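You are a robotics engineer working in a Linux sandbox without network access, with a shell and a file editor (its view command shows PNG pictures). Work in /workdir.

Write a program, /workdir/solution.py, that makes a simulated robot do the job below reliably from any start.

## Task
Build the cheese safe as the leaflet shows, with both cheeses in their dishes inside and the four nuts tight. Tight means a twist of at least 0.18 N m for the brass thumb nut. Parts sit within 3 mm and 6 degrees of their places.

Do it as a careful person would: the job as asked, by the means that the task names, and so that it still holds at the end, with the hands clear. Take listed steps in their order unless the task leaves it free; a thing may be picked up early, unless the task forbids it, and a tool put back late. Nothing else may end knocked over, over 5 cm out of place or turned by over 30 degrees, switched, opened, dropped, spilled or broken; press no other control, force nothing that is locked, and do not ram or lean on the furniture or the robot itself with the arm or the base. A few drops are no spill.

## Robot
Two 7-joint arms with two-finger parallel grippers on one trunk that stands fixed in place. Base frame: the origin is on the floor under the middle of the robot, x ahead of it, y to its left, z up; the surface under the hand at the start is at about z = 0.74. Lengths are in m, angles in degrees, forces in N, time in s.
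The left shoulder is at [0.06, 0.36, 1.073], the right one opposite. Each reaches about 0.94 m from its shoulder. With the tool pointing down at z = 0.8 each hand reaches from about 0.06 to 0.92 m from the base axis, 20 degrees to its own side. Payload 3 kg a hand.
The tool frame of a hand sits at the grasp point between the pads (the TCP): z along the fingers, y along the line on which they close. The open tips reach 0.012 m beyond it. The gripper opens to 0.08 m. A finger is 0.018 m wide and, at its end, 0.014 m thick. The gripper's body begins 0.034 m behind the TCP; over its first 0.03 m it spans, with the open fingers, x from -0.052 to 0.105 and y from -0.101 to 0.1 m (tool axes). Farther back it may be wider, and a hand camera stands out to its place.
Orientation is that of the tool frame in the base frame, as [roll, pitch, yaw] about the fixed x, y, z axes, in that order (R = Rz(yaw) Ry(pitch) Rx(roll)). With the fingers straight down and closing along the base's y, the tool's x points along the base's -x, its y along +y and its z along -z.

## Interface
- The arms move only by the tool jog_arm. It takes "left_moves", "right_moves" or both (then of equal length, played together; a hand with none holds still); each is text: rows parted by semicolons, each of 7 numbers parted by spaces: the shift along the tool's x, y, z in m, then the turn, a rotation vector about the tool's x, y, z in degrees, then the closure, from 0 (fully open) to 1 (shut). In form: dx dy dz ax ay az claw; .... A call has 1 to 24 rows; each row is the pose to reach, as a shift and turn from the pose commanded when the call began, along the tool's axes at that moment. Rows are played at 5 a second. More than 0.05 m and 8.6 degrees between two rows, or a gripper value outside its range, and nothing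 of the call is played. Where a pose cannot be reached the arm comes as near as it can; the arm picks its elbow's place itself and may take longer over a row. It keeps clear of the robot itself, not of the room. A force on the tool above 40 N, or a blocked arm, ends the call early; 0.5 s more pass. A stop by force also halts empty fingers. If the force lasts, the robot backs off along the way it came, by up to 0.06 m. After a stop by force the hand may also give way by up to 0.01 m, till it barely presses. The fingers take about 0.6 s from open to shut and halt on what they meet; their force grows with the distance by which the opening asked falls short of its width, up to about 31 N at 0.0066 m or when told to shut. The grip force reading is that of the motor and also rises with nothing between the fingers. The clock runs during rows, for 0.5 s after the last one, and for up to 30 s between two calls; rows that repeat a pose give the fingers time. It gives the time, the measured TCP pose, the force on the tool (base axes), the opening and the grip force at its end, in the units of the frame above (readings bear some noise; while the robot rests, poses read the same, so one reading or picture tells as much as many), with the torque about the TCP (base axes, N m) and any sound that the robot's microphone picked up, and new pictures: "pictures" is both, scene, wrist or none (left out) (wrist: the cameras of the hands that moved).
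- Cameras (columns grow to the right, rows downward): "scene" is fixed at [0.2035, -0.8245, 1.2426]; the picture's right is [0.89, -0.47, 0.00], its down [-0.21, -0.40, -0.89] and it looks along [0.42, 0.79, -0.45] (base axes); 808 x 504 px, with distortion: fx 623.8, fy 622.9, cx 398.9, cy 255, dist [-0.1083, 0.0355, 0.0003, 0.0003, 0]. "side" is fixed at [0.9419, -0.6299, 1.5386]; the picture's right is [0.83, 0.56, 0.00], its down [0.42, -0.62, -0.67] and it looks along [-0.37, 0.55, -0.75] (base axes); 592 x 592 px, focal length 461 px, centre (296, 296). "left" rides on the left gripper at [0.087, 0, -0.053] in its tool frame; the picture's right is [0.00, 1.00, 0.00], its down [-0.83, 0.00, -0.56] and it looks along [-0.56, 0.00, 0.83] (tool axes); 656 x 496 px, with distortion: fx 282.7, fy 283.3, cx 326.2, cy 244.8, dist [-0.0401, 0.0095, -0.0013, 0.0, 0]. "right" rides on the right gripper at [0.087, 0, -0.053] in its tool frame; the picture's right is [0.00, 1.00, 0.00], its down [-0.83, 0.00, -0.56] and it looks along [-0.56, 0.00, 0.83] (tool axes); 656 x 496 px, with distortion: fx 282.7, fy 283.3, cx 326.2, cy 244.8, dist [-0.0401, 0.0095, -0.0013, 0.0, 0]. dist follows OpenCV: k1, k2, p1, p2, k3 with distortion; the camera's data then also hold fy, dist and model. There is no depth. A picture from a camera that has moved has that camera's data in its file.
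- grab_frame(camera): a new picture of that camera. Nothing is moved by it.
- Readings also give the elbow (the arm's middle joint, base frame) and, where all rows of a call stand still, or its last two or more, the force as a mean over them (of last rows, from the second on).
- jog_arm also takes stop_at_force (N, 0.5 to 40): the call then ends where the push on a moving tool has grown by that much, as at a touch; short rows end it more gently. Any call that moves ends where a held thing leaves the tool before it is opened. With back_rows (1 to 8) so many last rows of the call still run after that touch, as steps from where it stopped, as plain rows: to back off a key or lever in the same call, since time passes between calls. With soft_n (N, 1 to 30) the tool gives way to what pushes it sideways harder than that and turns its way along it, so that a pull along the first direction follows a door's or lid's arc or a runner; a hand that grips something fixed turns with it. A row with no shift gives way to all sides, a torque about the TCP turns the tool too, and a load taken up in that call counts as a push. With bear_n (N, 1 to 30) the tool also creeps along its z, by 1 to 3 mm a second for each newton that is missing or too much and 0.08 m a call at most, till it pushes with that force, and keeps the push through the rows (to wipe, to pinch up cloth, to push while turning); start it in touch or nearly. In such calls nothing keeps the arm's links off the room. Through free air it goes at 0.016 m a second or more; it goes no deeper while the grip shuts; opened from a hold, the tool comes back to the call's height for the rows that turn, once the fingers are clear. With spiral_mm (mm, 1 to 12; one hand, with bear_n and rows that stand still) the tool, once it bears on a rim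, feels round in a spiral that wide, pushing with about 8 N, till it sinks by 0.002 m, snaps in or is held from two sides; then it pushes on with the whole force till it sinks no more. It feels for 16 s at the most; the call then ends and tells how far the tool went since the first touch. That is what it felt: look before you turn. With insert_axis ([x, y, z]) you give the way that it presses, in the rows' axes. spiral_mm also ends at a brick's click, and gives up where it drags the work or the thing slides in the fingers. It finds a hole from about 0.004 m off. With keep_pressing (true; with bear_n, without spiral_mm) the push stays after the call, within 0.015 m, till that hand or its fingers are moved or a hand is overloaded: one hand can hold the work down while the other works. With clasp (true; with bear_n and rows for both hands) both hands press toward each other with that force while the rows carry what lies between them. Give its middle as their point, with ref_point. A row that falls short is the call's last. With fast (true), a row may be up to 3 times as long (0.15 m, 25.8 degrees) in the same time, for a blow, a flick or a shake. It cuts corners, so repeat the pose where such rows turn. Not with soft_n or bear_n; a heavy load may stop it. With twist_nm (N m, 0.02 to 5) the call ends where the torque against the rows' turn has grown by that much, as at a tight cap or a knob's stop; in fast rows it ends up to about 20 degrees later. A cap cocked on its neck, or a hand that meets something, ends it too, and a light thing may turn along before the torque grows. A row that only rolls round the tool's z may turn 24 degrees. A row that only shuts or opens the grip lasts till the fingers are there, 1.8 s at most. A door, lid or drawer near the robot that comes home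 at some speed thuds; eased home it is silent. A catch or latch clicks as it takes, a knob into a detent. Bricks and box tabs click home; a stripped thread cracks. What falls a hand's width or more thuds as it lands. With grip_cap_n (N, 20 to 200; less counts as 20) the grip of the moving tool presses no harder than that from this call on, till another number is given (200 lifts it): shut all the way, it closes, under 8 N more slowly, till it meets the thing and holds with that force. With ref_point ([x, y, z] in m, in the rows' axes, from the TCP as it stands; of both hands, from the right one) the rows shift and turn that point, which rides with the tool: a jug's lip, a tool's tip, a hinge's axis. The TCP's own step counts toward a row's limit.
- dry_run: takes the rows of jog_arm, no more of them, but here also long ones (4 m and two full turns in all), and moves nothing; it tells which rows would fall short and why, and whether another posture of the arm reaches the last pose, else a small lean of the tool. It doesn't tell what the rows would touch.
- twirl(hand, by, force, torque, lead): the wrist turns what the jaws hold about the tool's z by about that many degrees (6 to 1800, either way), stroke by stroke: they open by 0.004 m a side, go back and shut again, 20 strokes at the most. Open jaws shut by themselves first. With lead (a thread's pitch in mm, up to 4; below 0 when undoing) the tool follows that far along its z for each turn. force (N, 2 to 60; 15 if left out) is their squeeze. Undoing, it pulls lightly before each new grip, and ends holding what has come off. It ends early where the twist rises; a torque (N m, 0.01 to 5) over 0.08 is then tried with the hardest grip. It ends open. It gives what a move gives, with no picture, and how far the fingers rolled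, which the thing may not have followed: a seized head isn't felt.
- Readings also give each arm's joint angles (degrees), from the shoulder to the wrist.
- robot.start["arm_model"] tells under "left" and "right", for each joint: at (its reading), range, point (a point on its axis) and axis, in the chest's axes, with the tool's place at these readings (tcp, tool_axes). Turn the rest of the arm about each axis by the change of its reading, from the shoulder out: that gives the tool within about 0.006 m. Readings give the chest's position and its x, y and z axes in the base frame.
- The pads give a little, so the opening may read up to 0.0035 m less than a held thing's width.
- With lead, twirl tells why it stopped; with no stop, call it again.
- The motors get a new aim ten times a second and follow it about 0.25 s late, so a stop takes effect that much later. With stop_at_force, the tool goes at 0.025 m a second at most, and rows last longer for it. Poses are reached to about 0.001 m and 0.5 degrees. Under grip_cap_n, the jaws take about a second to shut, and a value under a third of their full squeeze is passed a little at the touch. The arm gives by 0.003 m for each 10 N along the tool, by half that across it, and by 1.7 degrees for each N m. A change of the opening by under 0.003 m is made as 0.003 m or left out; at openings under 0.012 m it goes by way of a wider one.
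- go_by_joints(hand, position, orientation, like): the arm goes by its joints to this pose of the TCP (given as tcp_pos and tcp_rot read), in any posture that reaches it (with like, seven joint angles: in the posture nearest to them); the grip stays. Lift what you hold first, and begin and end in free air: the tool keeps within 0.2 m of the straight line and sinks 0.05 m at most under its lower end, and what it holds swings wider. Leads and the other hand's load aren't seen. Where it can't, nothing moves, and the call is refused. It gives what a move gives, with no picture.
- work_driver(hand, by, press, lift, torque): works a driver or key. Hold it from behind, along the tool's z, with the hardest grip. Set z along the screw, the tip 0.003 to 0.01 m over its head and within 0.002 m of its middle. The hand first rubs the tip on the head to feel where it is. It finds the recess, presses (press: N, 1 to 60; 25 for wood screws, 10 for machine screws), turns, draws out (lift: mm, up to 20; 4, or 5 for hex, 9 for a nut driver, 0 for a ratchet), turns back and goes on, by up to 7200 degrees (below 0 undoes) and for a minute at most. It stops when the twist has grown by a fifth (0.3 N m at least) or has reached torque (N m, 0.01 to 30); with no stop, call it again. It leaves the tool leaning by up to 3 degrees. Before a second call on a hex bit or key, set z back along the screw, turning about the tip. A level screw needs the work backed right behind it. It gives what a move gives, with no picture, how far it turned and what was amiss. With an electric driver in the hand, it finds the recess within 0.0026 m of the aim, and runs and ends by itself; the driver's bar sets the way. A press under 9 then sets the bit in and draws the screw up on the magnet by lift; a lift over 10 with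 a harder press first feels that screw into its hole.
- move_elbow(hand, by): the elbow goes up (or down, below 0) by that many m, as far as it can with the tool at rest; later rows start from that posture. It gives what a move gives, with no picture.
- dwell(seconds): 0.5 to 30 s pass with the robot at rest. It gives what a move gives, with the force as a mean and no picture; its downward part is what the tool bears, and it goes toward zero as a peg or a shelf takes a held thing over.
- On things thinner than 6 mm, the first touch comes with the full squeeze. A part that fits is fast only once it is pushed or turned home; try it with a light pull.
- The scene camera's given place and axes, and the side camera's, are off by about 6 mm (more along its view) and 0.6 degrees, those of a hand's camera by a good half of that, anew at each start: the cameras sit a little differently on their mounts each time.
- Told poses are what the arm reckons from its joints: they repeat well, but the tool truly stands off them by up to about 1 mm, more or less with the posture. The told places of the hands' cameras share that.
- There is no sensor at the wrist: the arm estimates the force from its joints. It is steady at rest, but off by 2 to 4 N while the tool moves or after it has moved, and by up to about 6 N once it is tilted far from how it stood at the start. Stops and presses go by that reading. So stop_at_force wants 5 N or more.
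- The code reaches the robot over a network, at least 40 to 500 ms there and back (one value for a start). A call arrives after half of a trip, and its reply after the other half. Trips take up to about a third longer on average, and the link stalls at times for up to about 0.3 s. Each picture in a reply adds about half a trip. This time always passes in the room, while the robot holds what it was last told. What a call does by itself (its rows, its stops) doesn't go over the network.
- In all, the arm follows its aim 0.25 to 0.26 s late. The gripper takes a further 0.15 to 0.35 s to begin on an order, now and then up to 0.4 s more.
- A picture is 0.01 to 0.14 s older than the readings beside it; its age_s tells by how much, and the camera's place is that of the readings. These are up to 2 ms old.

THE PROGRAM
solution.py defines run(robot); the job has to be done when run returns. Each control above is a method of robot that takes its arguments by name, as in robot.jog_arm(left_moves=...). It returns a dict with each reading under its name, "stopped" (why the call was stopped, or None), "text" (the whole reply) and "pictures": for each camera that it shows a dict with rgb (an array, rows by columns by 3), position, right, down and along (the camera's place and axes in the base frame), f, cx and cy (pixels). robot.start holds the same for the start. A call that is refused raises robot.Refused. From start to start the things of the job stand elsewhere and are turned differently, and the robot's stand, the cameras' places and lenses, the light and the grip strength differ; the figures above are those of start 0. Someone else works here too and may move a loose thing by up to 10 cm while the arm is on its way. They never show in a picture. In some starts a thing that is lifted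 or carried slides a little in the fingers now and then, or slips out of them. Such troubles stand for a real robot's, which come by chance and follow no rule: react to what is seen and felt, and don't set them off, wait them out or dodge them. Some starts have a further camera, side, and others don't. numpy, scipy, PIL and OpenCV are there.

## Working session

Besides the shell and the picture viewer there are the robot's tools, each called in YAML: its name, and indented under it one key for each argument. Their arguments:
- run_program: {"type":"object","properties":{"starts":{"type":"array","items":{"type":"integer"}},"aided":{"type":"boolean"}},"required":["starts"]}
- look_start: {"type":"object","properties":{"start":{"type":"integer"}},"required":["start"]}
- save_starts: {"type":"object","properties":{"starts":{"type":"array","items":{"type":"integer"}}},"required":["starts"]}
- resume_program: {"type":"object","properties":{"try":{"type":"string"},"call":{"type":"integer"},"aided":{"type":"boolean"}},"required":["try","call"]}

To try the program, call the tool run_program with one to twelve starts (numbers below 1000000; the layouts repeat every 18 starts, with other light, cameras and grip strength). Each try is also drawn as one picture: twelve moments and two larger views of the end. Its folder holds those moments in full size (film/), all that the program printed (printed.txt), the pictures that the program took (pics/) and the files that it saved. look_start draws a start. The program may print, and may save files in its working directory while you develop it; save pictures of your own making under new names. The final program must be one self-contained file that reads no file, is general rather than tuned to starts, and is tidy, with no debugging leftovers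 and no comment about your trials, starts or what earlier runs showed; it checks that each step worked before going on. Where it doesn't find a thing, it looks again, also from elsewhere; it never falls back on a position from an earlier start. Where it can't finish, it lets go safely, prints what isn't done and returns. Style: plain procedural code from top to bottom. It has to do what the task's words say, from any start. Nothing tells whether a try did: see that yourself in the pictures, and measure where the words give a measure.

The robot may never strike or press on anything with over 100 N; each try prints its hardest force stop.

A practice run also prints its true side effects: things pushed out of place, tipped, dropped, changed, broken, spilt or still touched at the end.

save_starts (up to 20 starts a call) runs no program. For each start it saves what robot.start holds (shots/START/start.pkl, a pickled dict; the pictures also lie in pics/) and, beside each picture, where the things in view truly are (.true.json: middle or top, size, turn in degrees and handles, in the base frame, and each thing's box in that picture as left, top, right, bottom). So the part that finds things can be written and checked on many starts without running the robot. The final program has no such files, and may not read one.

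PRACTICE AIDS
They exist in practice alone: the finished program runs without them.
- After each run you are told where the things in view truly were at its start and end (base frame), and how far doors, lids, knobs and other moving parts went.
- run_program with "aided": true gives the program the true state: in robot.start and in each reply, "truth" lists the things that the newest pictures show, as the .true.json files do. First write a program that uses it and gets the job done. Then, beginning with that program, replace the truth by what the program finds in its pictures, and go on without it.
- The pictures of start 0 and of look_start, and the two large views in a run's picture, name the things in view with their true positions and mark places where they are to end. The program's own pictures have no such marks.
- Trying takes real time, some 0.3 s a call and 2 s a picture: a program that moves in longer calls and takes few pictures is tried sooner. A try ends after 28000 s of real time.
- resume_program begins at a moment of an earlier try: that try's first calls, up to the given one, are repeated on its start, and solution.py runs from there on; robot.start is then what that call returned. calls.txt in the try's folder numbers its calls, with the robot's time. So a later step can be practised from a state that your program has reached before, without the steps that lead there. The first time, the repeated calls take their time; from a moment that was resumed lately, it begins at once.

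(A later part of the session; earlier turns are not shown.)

View /workdir/dev/v.png

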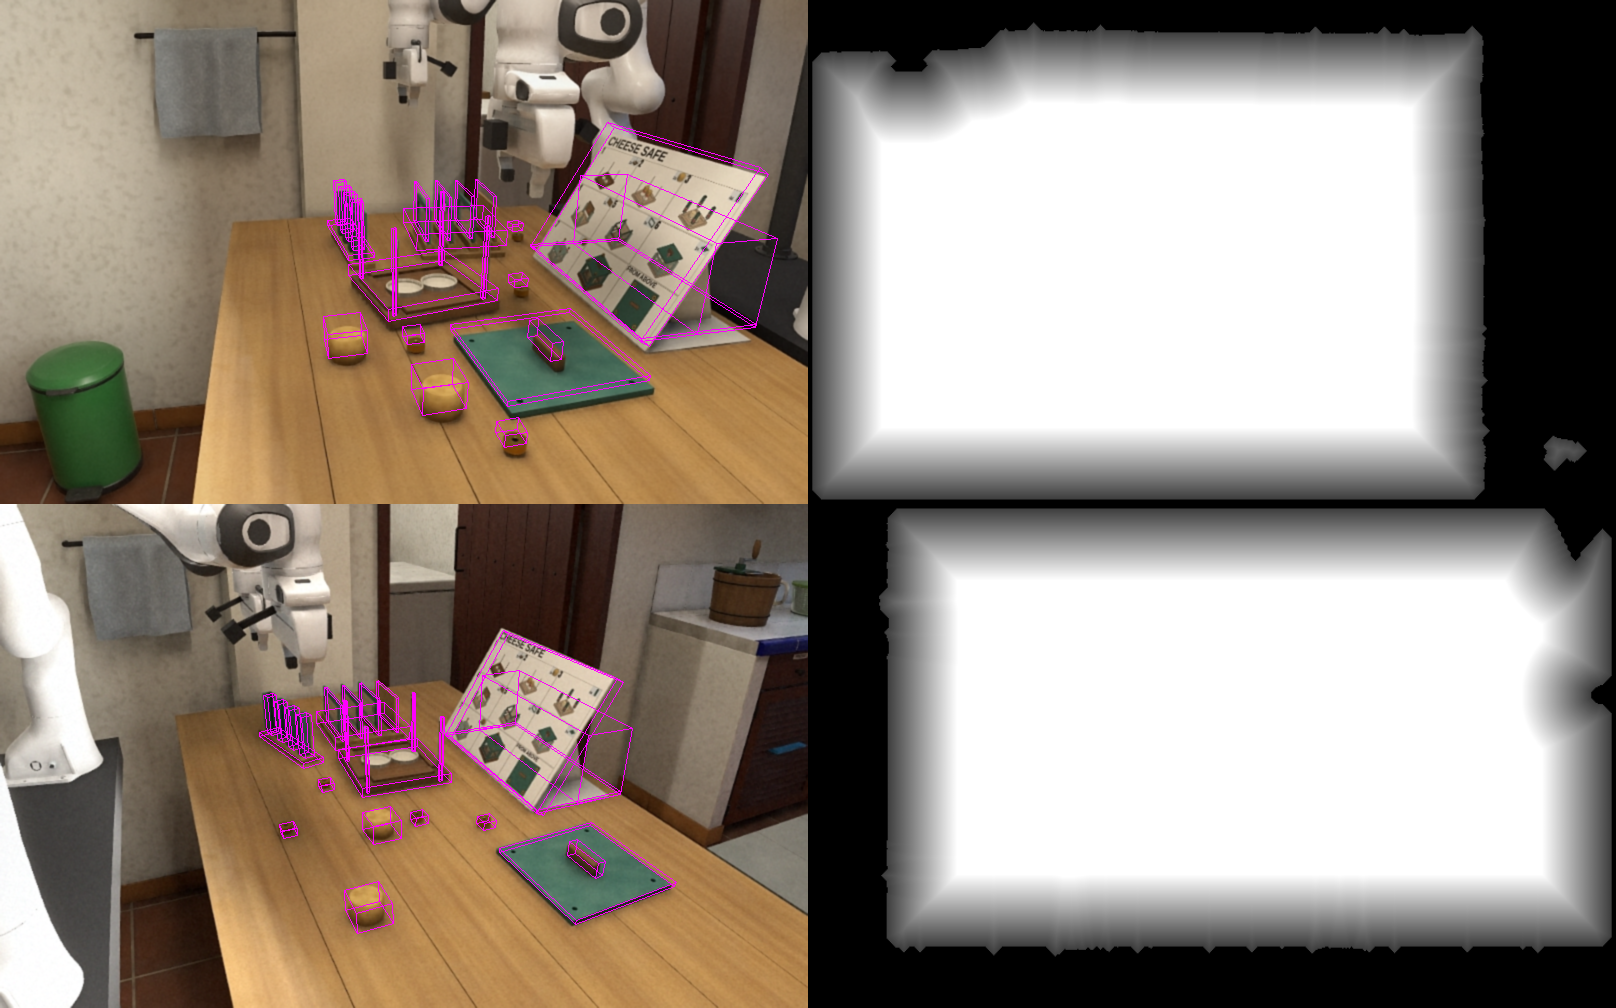

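```bash
cd /workdir && ls && wc -l src/*.py dev/*.py && cat src/a_head.py src/b_motion.py
```

```text
dev
pics
runs
shots
solution.py
src
start0
  136 src/a_head.py
  126 src/b_motion.py
  187 src/c_vision.py
   87 src/d_shapes.py
  183 src/e_search.py
  110 src/f_survey.py
   30 dev/common.py
   76 dev/geom.py
   33 dev/lib0.py
   21 dev/off.py
   15 dev/show.py
   26 dev/t_survey.py
   10 dev/tab.py
   16 dev/x1.py
   19 dev/x2.py
   17 dev/x3.py
 1092 total
"""Builds the cheese safe: cheeses, corner posts, back board, gauze panels, roof and thumb nuts."""
import itertools

import cv2
import numpy as np
from scipy import ndimage
from scipy.spatial.transform import Rotation

HANDS = ("left", "right")
SIDE = {"left": 1, "right": -1}
UP = np.array([0.0, 0.0, 1.0])

# Sizes of the kit (m). Heights of the safe count from the table.
TABLE = 0.74
PLATE_HALF, PLATE_TOP, SILL_TOP = 0.1, 0.022, 0.028
DISH_RADIUS, DISH_FLOOR, DISH_RIM = 0.033, 0.024, 0.0315
ROD_OFFSET, ROD_RADIUS, ROD_TOP = 0.082, 0.003, 0.147
POST_HALF, POST_LENGTH, POST_PITCH = 0.012, 0.1, 0.058
PANEL_HALF, PANEL_THICK, PANEL_HEIGHT, PANEL_PITCH = 0.0743, 0.006, 0.093, 0.048
HOLDER_FLOOR = 0.012
ROOF_HALF, ROOF_THICK, ROOF_HOLE = 0.103, 0.008, 0.004
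HANDLE_HALF, HANDLE_THICK, HANDLE_HEIGHT = 0.035, 0.016, 0.028
CHEESE_RADIUS, CHEESE_HEIGHT = 0.0275, 0.038
LEAFLET_HALF, LEAFLET_HEIGHT, LEAFLET_LEAN = 0.21, 0.3, 30
NUT_RADIUS, NUT_HOLE, NUT_HEIGHT = 0.0133, 0.0037, 0.016

# The arm.
UPPER_ARM, FOREARM, WRIST_OFFSET, WRIST_TO_TCP = 0.3266, 0.3928, 0.088, 0.207
OPEN = 0.08
TRAVEL_HEIGHT = TABLE + 0.28

# How the colour changes from outside an outline to inside it (red, green, blue).
GREEN = (-0.7, 0.7, 0.0)
WHITE = (0.0, 0.0, 1.0)
GREY = (-0.7, 0.0, 0.7)
LIGHT = (0.58, 0.58, 0.58)
DARK = (-0.58, -0.58, -0.58)
ANY = (0.0, 0.0, 0.0)
# Pictures are balanced so that the table top has this colour.
WOOD = np.array([1.0, 0.74, 0.46])

# What the program knows: the robot, its last reply, the hands' state and the things found.
now = {}


# ---------------------------------------------------------------- poses (4 x 4 matrices) and boxes

def pose_of(position, yaw=0.0):
    pose = np.eye(4)
    pose[:3, :3] = Rotation.from_euler("z", yaw, degrees=True).as_matrix()
    pose[:3, 3] = position
    return pose


def nudge(step):
    """The pose made of a shift (m) and a rotation vector (radians)."""
    pose = np.eye(4)
    pose[:3, :3] = Rotation.from_rotvec(step[3:]).as_matrix()
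    pose[:3, 3] = step[:3]
    return pose


def inverse(pose):
    return np.linalg.inv(pose)


def apply(pose, points):
    return np.asarray(points, float) @ pose[:3, :3].T + pose[:3, 3]


def shifted(pose, shift):
    return pose_of(shift) @ pose


def yaw_of(pose):
    return np.degrees(np.arctan2(pose[1, 0], pose[0, 0]))


def lean_of(pose):
    return np.degrees(np.arccos(min(1.0, abs(pose[2, 2]))))


def gap(a, b):
    """The level distance between two poses."""
    return np.linalg.norm(a[:2, 3] - b[:2, 3])


def wrap(angle, period=360.0):
    return (angle + period / 2) % period - period / 2


def unit(vectors):
    return vectors / np.maximum(np.linalg.norm(vectors, axis=-1, keepdims=True), 1e-12)


def tool_pose(position, yaw, tilt=0.0, lean=0.0):
    """Fingers down. At yaw 0 the camera is on the robot's side and a tilt points the fingers ahead."""
    turn = Rotation.from_euler("ZYX", [yaw, -tilt, lean], degrees=True).as_matrix()
    pose = pose_of(position)
    pose[:3, :3] = turn @ np.diag([-1.0, 1.0, -1.0])
    return pose


def box(pose, low, high):
    low, high = np.array(low, float), np.array(high, float)
    return pose @ pose_of((low + high) / 2), (high - low) / 2


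def box_distance(solid, points):
    outside = np.abs(apply(inverse(solid[0]), points)) - solid[1]
    return np.linalg.norm(np.maximum(outside, 0), axis=-1) + np.minimum(outside.max(axis=-1), 0)


def floor_distance(solids, points):
    """The level distance from points to the nearest of some upright boxes."""
    distance = np.full(points.shape[:-1], 9.0)
    for frame, half in solids:
        if lean_of(frame) < 10:
            distance = np.minimum(distance, box_distance((frame, half + UP), points))
    return distance


def hidden(eye, points, solids, margin):
    """Which points lie behind one of the boxes, these grown by the margin."""
    blocked = np.zeros(points.shape[:-1], bool)
    for frame, half in solids:
        back = inverse(frame)
        start = apply(back, eye)
        rays = apply(back, points) - start
        rays[np.abs(rays) < 1e-9] = 1e-9
        first, second = (-half - margin - start) / rays, (half + margin - start) / rays
        enter, leave = np.minimum(first, second).max(axis=-1), np.maximum(first, second).min(axis=-1)
        blocked |= (enter < leave) & (enter < 1) & (leave > 0)
    return blocked


# ---------------------------------------------------------------- moving the arms

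def tool(hand):
    pose = pose_of(now["reply"][hand + "_tcp_pos"])
    pose[:3, :3] = Rotation.from_euler("xyz", now["reply"][hand + "_tcp_rot"], degrees=True).as_matrix()
    return pose


def width(hand):
    return now["reply"][hand + "_gripper_width"]


def force(hand):
    return np.array(now["reply"][hand + "_ft_force"])


def bearing(hand, position):
    """The direction in which a point lies from the shoulder."""
    way = position[:2] - now["shoulder"][hand][:2]
    return np.degrees(np.arctan2(way[1], way[0]))


def wrist_turn(hand, pose):
    """How far the last joint is from the middle of its range at this pose."""
    heading = np.degrees(np.arctan2(-pose[0, 1], pose[1, 1]))
    return wrap(heading - bearing(hand, pose[:3, 3]) + 45 * SIDE[hand])


def line_to(hand, start, goal, stride, turn):
    """Poses along a straight line. The wrist turns the way that its range allows."""
    swing = (wrist_turn(hand, goal) - wrist_turn(hand, start)
             + wrap(bearing(hand, goal[:3, 3]) - bearing(hand, start[:3, 3])))
    rest = Rotation.from_matrix(start[:3, :3].T @ pose_of((0, 0, 0), -swing)[:3, :3] @ goal[:3, :3]).as_rotvec()
    shift = goal[:3, 3] - start[:3, 3]
    count = int(np.ceil(max(np.linalg.norm(shift) / stride, np.hypot(swing, np.degrees(np.linalg.norm(rest))) / turn,
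                            1e-6)))
    poses = []
    for share in np.arange(1, count + 1) / count:
        pose = pose_of(start[:3, 3] + share * shift, share * swing)
        pose[:3, :3] = pose[:3, :3] @ start[:3, :3] @ Rotation.from_rotvec(share * rest).as_matrix()
        poses.append(pose)
    return poses


def rows_text(hand, start, poses):
    rows = []
    for pose in poses:
        step = inverse(start) @ pose
        turn = Rotation.from_matrix(step[:3, :3]).as_rotvec(degrees=True)
        rows.append(" ".join("%.5f" % value for value in (*step[:3, 3], *turn, 1 - now["opening"][hand] / OPEN)))
    return ";".join(rows)


def play(paths, **options):
    """Plays a list of poses for each hand given. Returns False if the robot stopped early."""
    count = max(len(path) for path in paths.values())
    paths = {hand: path + path[-1:] * (count - len(path)) for hand, path in paths.items()}
    starts = {hand: tool(hand) for hand in paths}
    for first in range(0, count, 20):
        rows = {hand + "_moves": rows_text(hand, starts[hand], path[first:first + 20]) for hand, path in paths.items()}
        now["reply"] = now["robot"].jog_arm(**rows, **options)
        if now["reply"]["stopped"]:
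            return False
        starts = {hand: path[min(first + 20, count) - 1] for hand, path in paths.items()}
    return True


def move(hand, *goals, stride=0.045, settle=0, **options):
    """Goes through the goals in straight lines."""
    path = [tool(hand)]
    for goal in goals:
        path += line_to(hand, path[-1], goal, stride, 8.0)
    return play({hand: path[1:] + path[-1:] * settle}, **options)


def move_both(goals, settle=0):
    paths = {hand: line_to(hand, tool(hand), goal, 0.045, 8.0) for hand, goal in goals.items()}
    return play({hand: path + path[-1:] * settle for hand, path in paths.items()})


def set_fingers(hand, opening, **options):
    now["opening"][hand] = opening
    return play({hand: [tool(hand)] * 3}, **options)


def raised(pose, height):
    return shifted(pose, (0, 0, max(0.0, height - pose[2, 3])))


def rest_pose(hand):
    return tool_pose((0.36, 0.38 * SIDE[hand], TABLE + 0.39), 0)


def travel(hand, goal, settle=0):
    """Goes to the goal over everything on the table, after the other arm has made room."""
    other = HANDS[1 - HANDS.index(hand)]
    if gap(tool(other), rest_pose(other)) > 0.02:
        move(other, raised(tool(other), TRAVEL_HEIGHT), rest_pose(other))
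    return move(hand, raised(tool(hand), TRAVEL_HEIGHT), raised(goal, TRAVEL_HEIGHT), goal, settle=settle)


def arm_joints(hand, pose):
    """Wrist and elbow for a pose of the tool, and by how much the arm could stretch further."""
    shoulder, axis = now["shoulder"][hand], pose[:3, 2]
    flange = pose[:3, 3] - WRIST_TO_TCP * axis
    inward = unit((shoulder - flange) - (shoulder - flange) @ axis * axis)
    wrist = flange + WRIST_OFFSET * inward
    span = np.linalg.norm(wrist - shoulder)
    along = (wrist - shoulder) / span
    run = (UPPER_ARM ** 2 - FOREARM ** 2 + span ** 2) / (2 * span)
    elbow = shoulder + run * along + np.sqrt(max(0.0, UPPER_ARM ** 2 - run ** 2)) * unit(UP - along[2] * along)
    return wrist, elbow, UPPER_ARM + FOREARM - span


def spare_reach(hand, pose):
    return arm_joints(hand, pose)[2]


def within_reach(hand, pose, spare=0.01):
    """The pose, drawn toward the shoulder if need be."""
    for _ in range(4):
        lack = max(0.0, spare - spare_reach(hand, pose))
        pose = shifted(pose, lack * unit((now["shoulder"][hand] - pose[:3, 3]) * (1, 1, 0)))
    return pose
```

```bash
cd /workdir && cat src/c_vision.py src/d_shapes.py
```

```text
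# ---------------------------------------------------------------- pictures

def camera_pose(picture):
    pose = pose_of(picture["position"])
    pose[:3, :3] = Rotation.from_matrix(np.stack([picture[axis] for axis in ("right", "down", "along")], 1)).as_matrix()
    return pose


def view_of(name, picture):
    view = {"name": name, "rgb": cv2.GaussianBlur(picture["rgb"].astype(np.float32), (0, 0), 0.7) * now["balance"][name],
            "focal": np.array([picture["f"], picture.get("fy", picture["f"])]),
            "centre": np.array([picture["cx"], picture["cy"]]), "dist": picture.get("dist", np.zeros(5)),
            "told": camera_pose(picture), "solids": []}
    if name in HANDS:
        frame, half = tool(name), width(name) / 2
        view["tool"] = frame
        view["solids"] = [box(frame, (-0.022, -0.105, -0.11), (0.022, 0.105, -0.033))]
        for flip in (frame, frame @ pose_of((0, 0, 0), 180)):
            view["solids"] += [box(flip, (-0.009, half, -0.01), (0.009, half + 0.016, 0.012)),
                               box(flip, (-0.01, half + 0.004, -0.018), (0.01, half + 0.021, -0.004)),
                               box(flip, (-0.011, half + 0.004, -0.036), (0.011, half + 0.028, -0.016))]
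    return view


def look(name):
    return view_of(name, now["robot"].grab_frame(camera=name)["pictures"][name])


def eye_of(view):
    return view["tool"] @ now["mount"][view["name"]] if "tool" in view else view["told"]


def project(view, eye, points):
    """Pixels of the points, and whether they lie in the picture."""
    local = apply(inverse(eye), points)
    flat = local[..., :2] / np.maximum(local[..., 2:], 1e-3)
    x, y = flat[..., 0], flat[..., 1]
    k1, k2, p1, p2, _ = view["dist"]
    r2 = x * x + y * y
    radial = 1 + k1 * r2 + k2 * r2 * r2
    bent = np.stack([x * radial + 2 * p1 * x * y + p2 * (r2 + 2 * x * x),
                     y * radial + p1 * (r2 + 2 * y * y) + 2 * p2 * x * y], -1)
    pixels = np.clip(bent * view["focal"] + view["centre"], -5000, 5000)
    inside = (pixels > 3).all(-1) & (pixels < np.array(view["rgb"].shape[1::-1]) - 4).all(-1)
    return pixels, inside & (local[..., 2] > 0.02) & (r2 < 3)


def sample(view, pixels, method=cv2.INTER_LINEAR):
    """Colours at a two-dimensional array of pixels."""
    return cv2.remap(view["rgb"], pixels.astype(np.float32), None, method, borderMode=cv2.BORDER_REPLICATE)


def colours_at(view, points):
    """Colours at a two-dimensional array of points, and which of these points lie in the picture."""
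    pixels, inside = project(view, eye_of(view), points)
    return sample(view, pixels), inside


def greenness(colours):
    """1 on the kit's green paint, 0 on wood, brass and white."""
    red, green = colours[..., 0], colours[..., 1]
    return np.clip((green - red) / (green + red + 10) / 0.08, 0, 1)


def paleness(colours):
    """1 on white, grey and green, 0 on wood, brass and cheese."""
    return np.clip((colours[..., 2] / (colours[..., 0] + 3) - 0.56) / 0.14, 0, 1)


def woodness(colours):
    return (np.abs(colours / (colours[..., :1] + 1) - WOOD)[..., 1:] < (0.08, 0.11)).all(-1)


# ---------------------------------------------------------------- fitting outlines to pictures
# An outline is an array with a row for each point: place, direction along it, direction out of it, colour change.

def edge(start, end, out, change, count):
    start, end = np.array(start, float), np.array(end, float)
    points = start + (np.arange(count)[:, None] + 0.5) / count * (end - start)
    return np.hstack([points, np.tile(np.r_[unit(end - start), out, change], (count, 1))])


def ring(centre, radius, change, count):
    angles = np.arange(count) * 2 * np.pi / count
    out = np.stack([np.cos(angles), np.sin(angles), 0 * angles], 1)
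    return np.hstack([centre + radius * out, np.cross(UP, out), out, np.tile(change, (count, 1))])


def facing(outline, eye):
    return ((eye - outline[:, :3]) * outline[:, 6:9]).sum(1) > 0


def flanks(eye, centre, radius, low, high, change, count):
    """The two sides of an upright cylinder as the eye sees them."""
    toward = (eye - (*centre, 0)) * (1, 1, 0)
    distance = np.linalg.norm(toward)
    if distance < 1.5 * radius + 0.2 * (eye[2] - high):
        return np.zeros((0, 12))
    toward, cosine = toward / distance, radius / distance
    outs = [cosine * toward + sign * np.sqrt(1 - cosine ** 2) * np.cross(UP, toward) for sign in (1, -1)]
    return np.vstack([edge((*centre, low) + radius * out, (*centre, high) + radius * out, out, change, count)
                      for out in outs])


def block(eye, low, high, change, spacing, inner=ANY):
    """The edges of a box that the eye sees: its contour with the given change, the others with the inner one."""
    corners, parts = np.array([low, high], float), []
    for axis, ends in itertools.product(range(3), itertools.product((0, 1), repeat=2)):
        across = [(axis + 1) % 3, (axis + 2) % 3]
        start, end, out = corners[0].copy(), corners[1].copy(), np.zeros(3)
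        start[across] = end[across] = corners[ends, across]
        out[across] = np.array(ends) * 2 - 1
        seen = ((eye - start) * out)[across] > 0
        if seen.any():
            count = max(3, int((end[axis] - start[axis]) / spacing))
            trim = 0.001 * np.eye(3)[axis]
            parts.append(edge(start + trim, end - trim, out, inner if seen.all() else change, count))
    return np.vstack(parts)


def placed(pose, outline):
    turn = pose[:3, :3].T
    return np.hstack([apply(pose, outline[:, :3]), outline[:, 3:6] @ turn, outline[:, 6:9] @ turn, outline[:, 9:]])


def match_edges(view, eye, shape, pose, reach, solids):
    """Looks across each point of the outline for its edge. Returns points, pixels found, normals and found flags."""
    outline = shape(apply(inverse(pose), eye[:3, 3]))
    world = placed(pose, outline)
    pixels, inside = project(view, eye, world[:, :3])
    inside &= ~hidden(eye[:3, 3], world[:, :3], view["solids"] + list(solids), 0.001)
    outline, world, pixels = outline[inside], world[inside], pixels[inside]
    if not len(outline):
        return np.zeros((0, 3)), np.zeros((0, 2)), np.zeros((0, 2)), np.zeros(0, bool)
    normals = unit(project(view, eye, world[:, :3] + 1e-4 * world[:, 3:6])[0] - pixels)[:, ::-1] * (1, -1)
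    outward = ((project(view, eye, world[:, :3] + 1e-4 * world[:, 6:9])[0] - pixels) * normals).sum(1)
    normals *= np.where(outward < 0, -1, 1)[:, None]
    offsets = np.arange(-reach - 1, reach + 1.01, 0.5)
    spots = pixels[:, None] + offsets[None, :, None] * normals[:, None]
    sideways = normals[:, None, ::-1] * (1, -1)
    profiles = sum(sample(view, spots + step * sideways, cv2.INTER_CUBIC) for step in (-1, 0, 1)) / 3
    steps, changes = profiles[:, :-2] - profiles[:, 2:], outline[:, None, 9:]
    strength = np.where(changes.any(2), (steps * changes).sum(2), np.linalg.norm(steps, axis=2))
    before, middle, after = strength[:, :-2], strength[:, 1:-1], strength[:, 2:]
    offsets = offsets[2:-2]
    peaks = (middle >= before) & (middle >= after) & (middle > 1.0 + 0.015 * profiles[:, 2:-2].mean(2))
    best = np.argmax(peaks * np.sqrt(np.abs(middle)) * np.exp(-0.5 * (offsets / reach) ** 2), 1)
    before, middle, after, found = (values[np.arange(len(best)), best] for values in (before, middle, after, peaks))
    offset = offsets[best] + found * 0.25 * (before - after) / np.minimum(before - 2 * middle + after, -1e-6)
    return outline[:, :3], pixels + offset[:, None] * normals, normals, found


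def fit(views, shape, pose, doubt, reaches=(8, 4, 2, 1.5), solids=(), calibrate=False):
    """Moves the pose till the shape's outline lies on the edges in the views.

    doubt tells how far the pose may be off: x, y, z in m, then roll, pitch, yaw in degrees. With calibrate, the
    camera's place on its hand is corrected as well. Returns the pose and the share of the outline that was found.
    """
    doubt = np.r_[doubt[:3], np.radians(doubt[3:]), np.array([0.005] * 3 + [0.01] * 3) * calibrate]
    free = np.flatnonzero(doubt)
    eyes = [eye_of(view) for view in views]
    state = np.zeros(12)

    def misses(guess):
        return np.concatenate([
            ((project(view, eye @ nudge(guess[6:]), apply(pose @ nudge(guess[:6]), points))[0] - pixels) * normals).sum(1)
            for view, eye, (points, pixels, normals, _) in zip(views, eyes, matches)])

    for reach in reaches:
        matches = [match_edges(view, eye @ nudge(state[6:]), shape, pose @ nudge(state[:6]), reach, solids)
                   for view, eye in zip(views, eyes)]
        found = np.concatenate([match[3] for match in matches])
        if found.sum() < 8:
            return pose, 0.0
        errors = misses(state)
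        slopes = np.stack([(misses(state + 1e-5 * np.eye(12)[index]) - errors) / 1e-5 for index in free], 1)
        step = np.zeros(len(free))
        for scale in np.geomspace(reach, max(0.35, reach / 6), 8):
            weights = found / (1 + ((errors + slopes @ step) / scale) ** 2) ** 2
            step = -np.linalg.solve(slopes.T @ (slopes * weights[:, None]) + np.diag(doubt[free] ** -2.0),
                                    slopes.T @ (weights * errors) + state[free] / doubt[free] ** 2)
        state[free] += step
    if calibrate:
        now["mount"][views[0]["name"]] = now["mount"][views[0]["name"]] @ nudge(state[6:])
    return pose @ nudge(state[:6]), float(np.mean(found & (np.abs(misses(state)) < 0.8)))


# ---------------------------------------------------------------- the parts' outlines and bodies
# The base counts from the middle of its underside, with x along the dishes. Every other part counts from the middle
# of its top (the roof from that of its plate, with x along the handle). A post's grooves face its x and y.

def base_outline(eye):
    parts = []
    for sign in (1, -1):
        rim = ring((sign * DISH_RADIUS, 0, DISH_RIM), DISH_RADIUS, WHITE, 48)
        parts.append(rim[np.abs(rim[:, 0]) > 0.004])
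    for quarter in range(4):
        turn = pose_of((0, 0, 0), 90 * quarter)
        local = apply(inverse(turn), eye)
        side = [edge((PLATE_HALF, -0.097, PLATE_TOP), (PLATE_HALF, 0.097, PLATE_TOP), (1, 0, 0),
                     DARK if local[0] < PLATE_HALF else LIGHT, 24),
                flanks(local, (ROD_OFFSET, ROD_OFFSET), ROD_RADIUS, ROD_TOP - 0.014, ROD_TOP - 0.002, GREY, 6)]
        parts.append(placed(turn, np.vstack(side)))
    return np.vstack(parts)


def post_outline(eye):
    outline = block(eye, (-POST_HALF, -POST_HALF, -POST_LENGTH), (POST_HALF, POST_HALF, 0), GREEN, 0.0015)
    upright = np.abs(outline[:, 5]) > 0.5
    beside_groove = np.abs(outline[:, :2]).min(1) > 0.0055
    return outline[np.where(upright, np.arange(len(outline)) % 4 == 0, beside_groove)]


def panel_outline(eye, change=GREEN):
    low, high = (-PANEL_HALF, -PANEL_THICK / 2, -PANEL_HEIGHT), (PANEL_HALF, PANEL_THICK / 2, 0)
    outline = block(eye, low, high, change, 0.004)
    return np.vstack([outline] + [outline[np.abs(outline[:, 4]) > 0.5]] * 2)


def board_outline(eye):
    return panel_outline(eye, ANY)


def roof_outline(eye):
    parts = [block(eye, (-ROOF_HALF, -ROOF_HALF, -ROOF_THICK), (ROOF_HALF, ROOF_HALF, 0), GREEN, 0.006, LIGHT)]
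    for x, y in itertools.product((ROD_OFFSET, -ROD_OFFSET), repeat=2):
        parts.append(ring((x, y, 0), ROOF_HOLE, DARK, 10))
    outline = np.vstack(parts)
    return outline[~hidden(eye, outline[:, :3], body("roof", np.eye(4))[1:], 0.001)]


def round_outline(eye, radius, top_radius, height):
    foot = ring((0, 0, -height), top_radius, ANY, 32)
    shoulder = radius - top_radius
    return np.vstack([ring((0, 0, 0), top_radius, ANY, 40), foot[facing(foot, eye + radius * unit(-eye * (1, 1, 0)))],
                      flanks(eye, (0, 0), radius, shoulder - height, -shoulder, ANY, 6)])


def cheese_outline(eye):
    return round_outline(eye, CHEESE_RADIUS, CHEESE_RADIUS - 0.002, CHEESE_HEIGHT)


def nut_outline(eye):
    return np.vstack([round_outline(eye, NUT_RADIUS, NUT_RADIUS, NUT_HEIGHT), ring((0, 0, 0), NUT_HOLE, DARK, 12)])


OUTLINES = {"base": base_outline, "post": post_outline, "panel": panel_outline, "board": board_outline,
            "roof": roof_outline, "cheese": cheese_outline, "nut": nut_outline}
HEIGHTS = {"post": POST_LENGTH, "panel": PANEL_HEIGHT, "board": PANEL_HEIGHT, "roof": ROOF_THICK,
           "cheese": CHEESE_HEIGHT, "nut": NUT_HEIGHT}
HALVES = {"post": (POST_HALF, POST_HALF), "panel": (PANEL_HALF, PANEL_THICK / 2), "board": (PANEL_HALF, PANEL_THICK / 2),
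          "roof": (ROOF_HALF, ROOF_HALF), "cheese": (CHEESE_RADIUS, CHEESE_RADIUS), "nut": (NUT_RADIUS, NUT_RADIUS)}


def body(kind, pose):
    """The boxes that a part fills."""
    if kind == "base":
        rods = [box(pose @ pose_of((x, y, 0)), (-ROD_RADIUS, -ROD_RADIUS, 0), (ROD_RADIUS, ROD_RADIUS, ROD_TOP))
                for x, y in itertools.product((ROD_OFFSET, -ROD_OFFSET), repeat=2)]
        return [box(pose, (-PLATE_HALF, -PLATE_HALF, 0), (PLATE_HALF, PLATE_HALF, PLATE_TOP))] + rods
    if kind == "safe":
        return [box(pose, (-ROOF_HALF, -ROOF_HALF, 0), (ROOF_HALF, ROOF_HALF, ROD_TOP + 0.004))]
    if kind == "leaflet":
        sheet = pose @ nudge(np.radians([0, 0, 0, -LEAFLET_LEAN, 0, 0]))
        return [box(sheet, (-LEAFLET_HALF, 0, 0), (LEAFLET_HALF, 0.02, LEAFLET_HEIGHT)),
                box(pose, (-LEAFLET_HALF, 0, 0), (LEAFLET_HALF, 0.21, 0.005)),
                box(pose, (-LEAFLET_HALF, 0.1, 0), (LEAFLET_HALF, 0.21, 0.15))]
    x, y = HALVES[kind]
    boxes = [box(pose, (-x, -y, -HEIGHTS[kind]), (x, y, 0))]
    if kind == "roof":
        boxes.append(box(pose, (-HANDLE_HALF, -HANDLE_THICK / 2, 0), (HANDLE_HALF, HANDLE_THICK / 2, HANDLE_HEIGHT)))
    return boxes
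```

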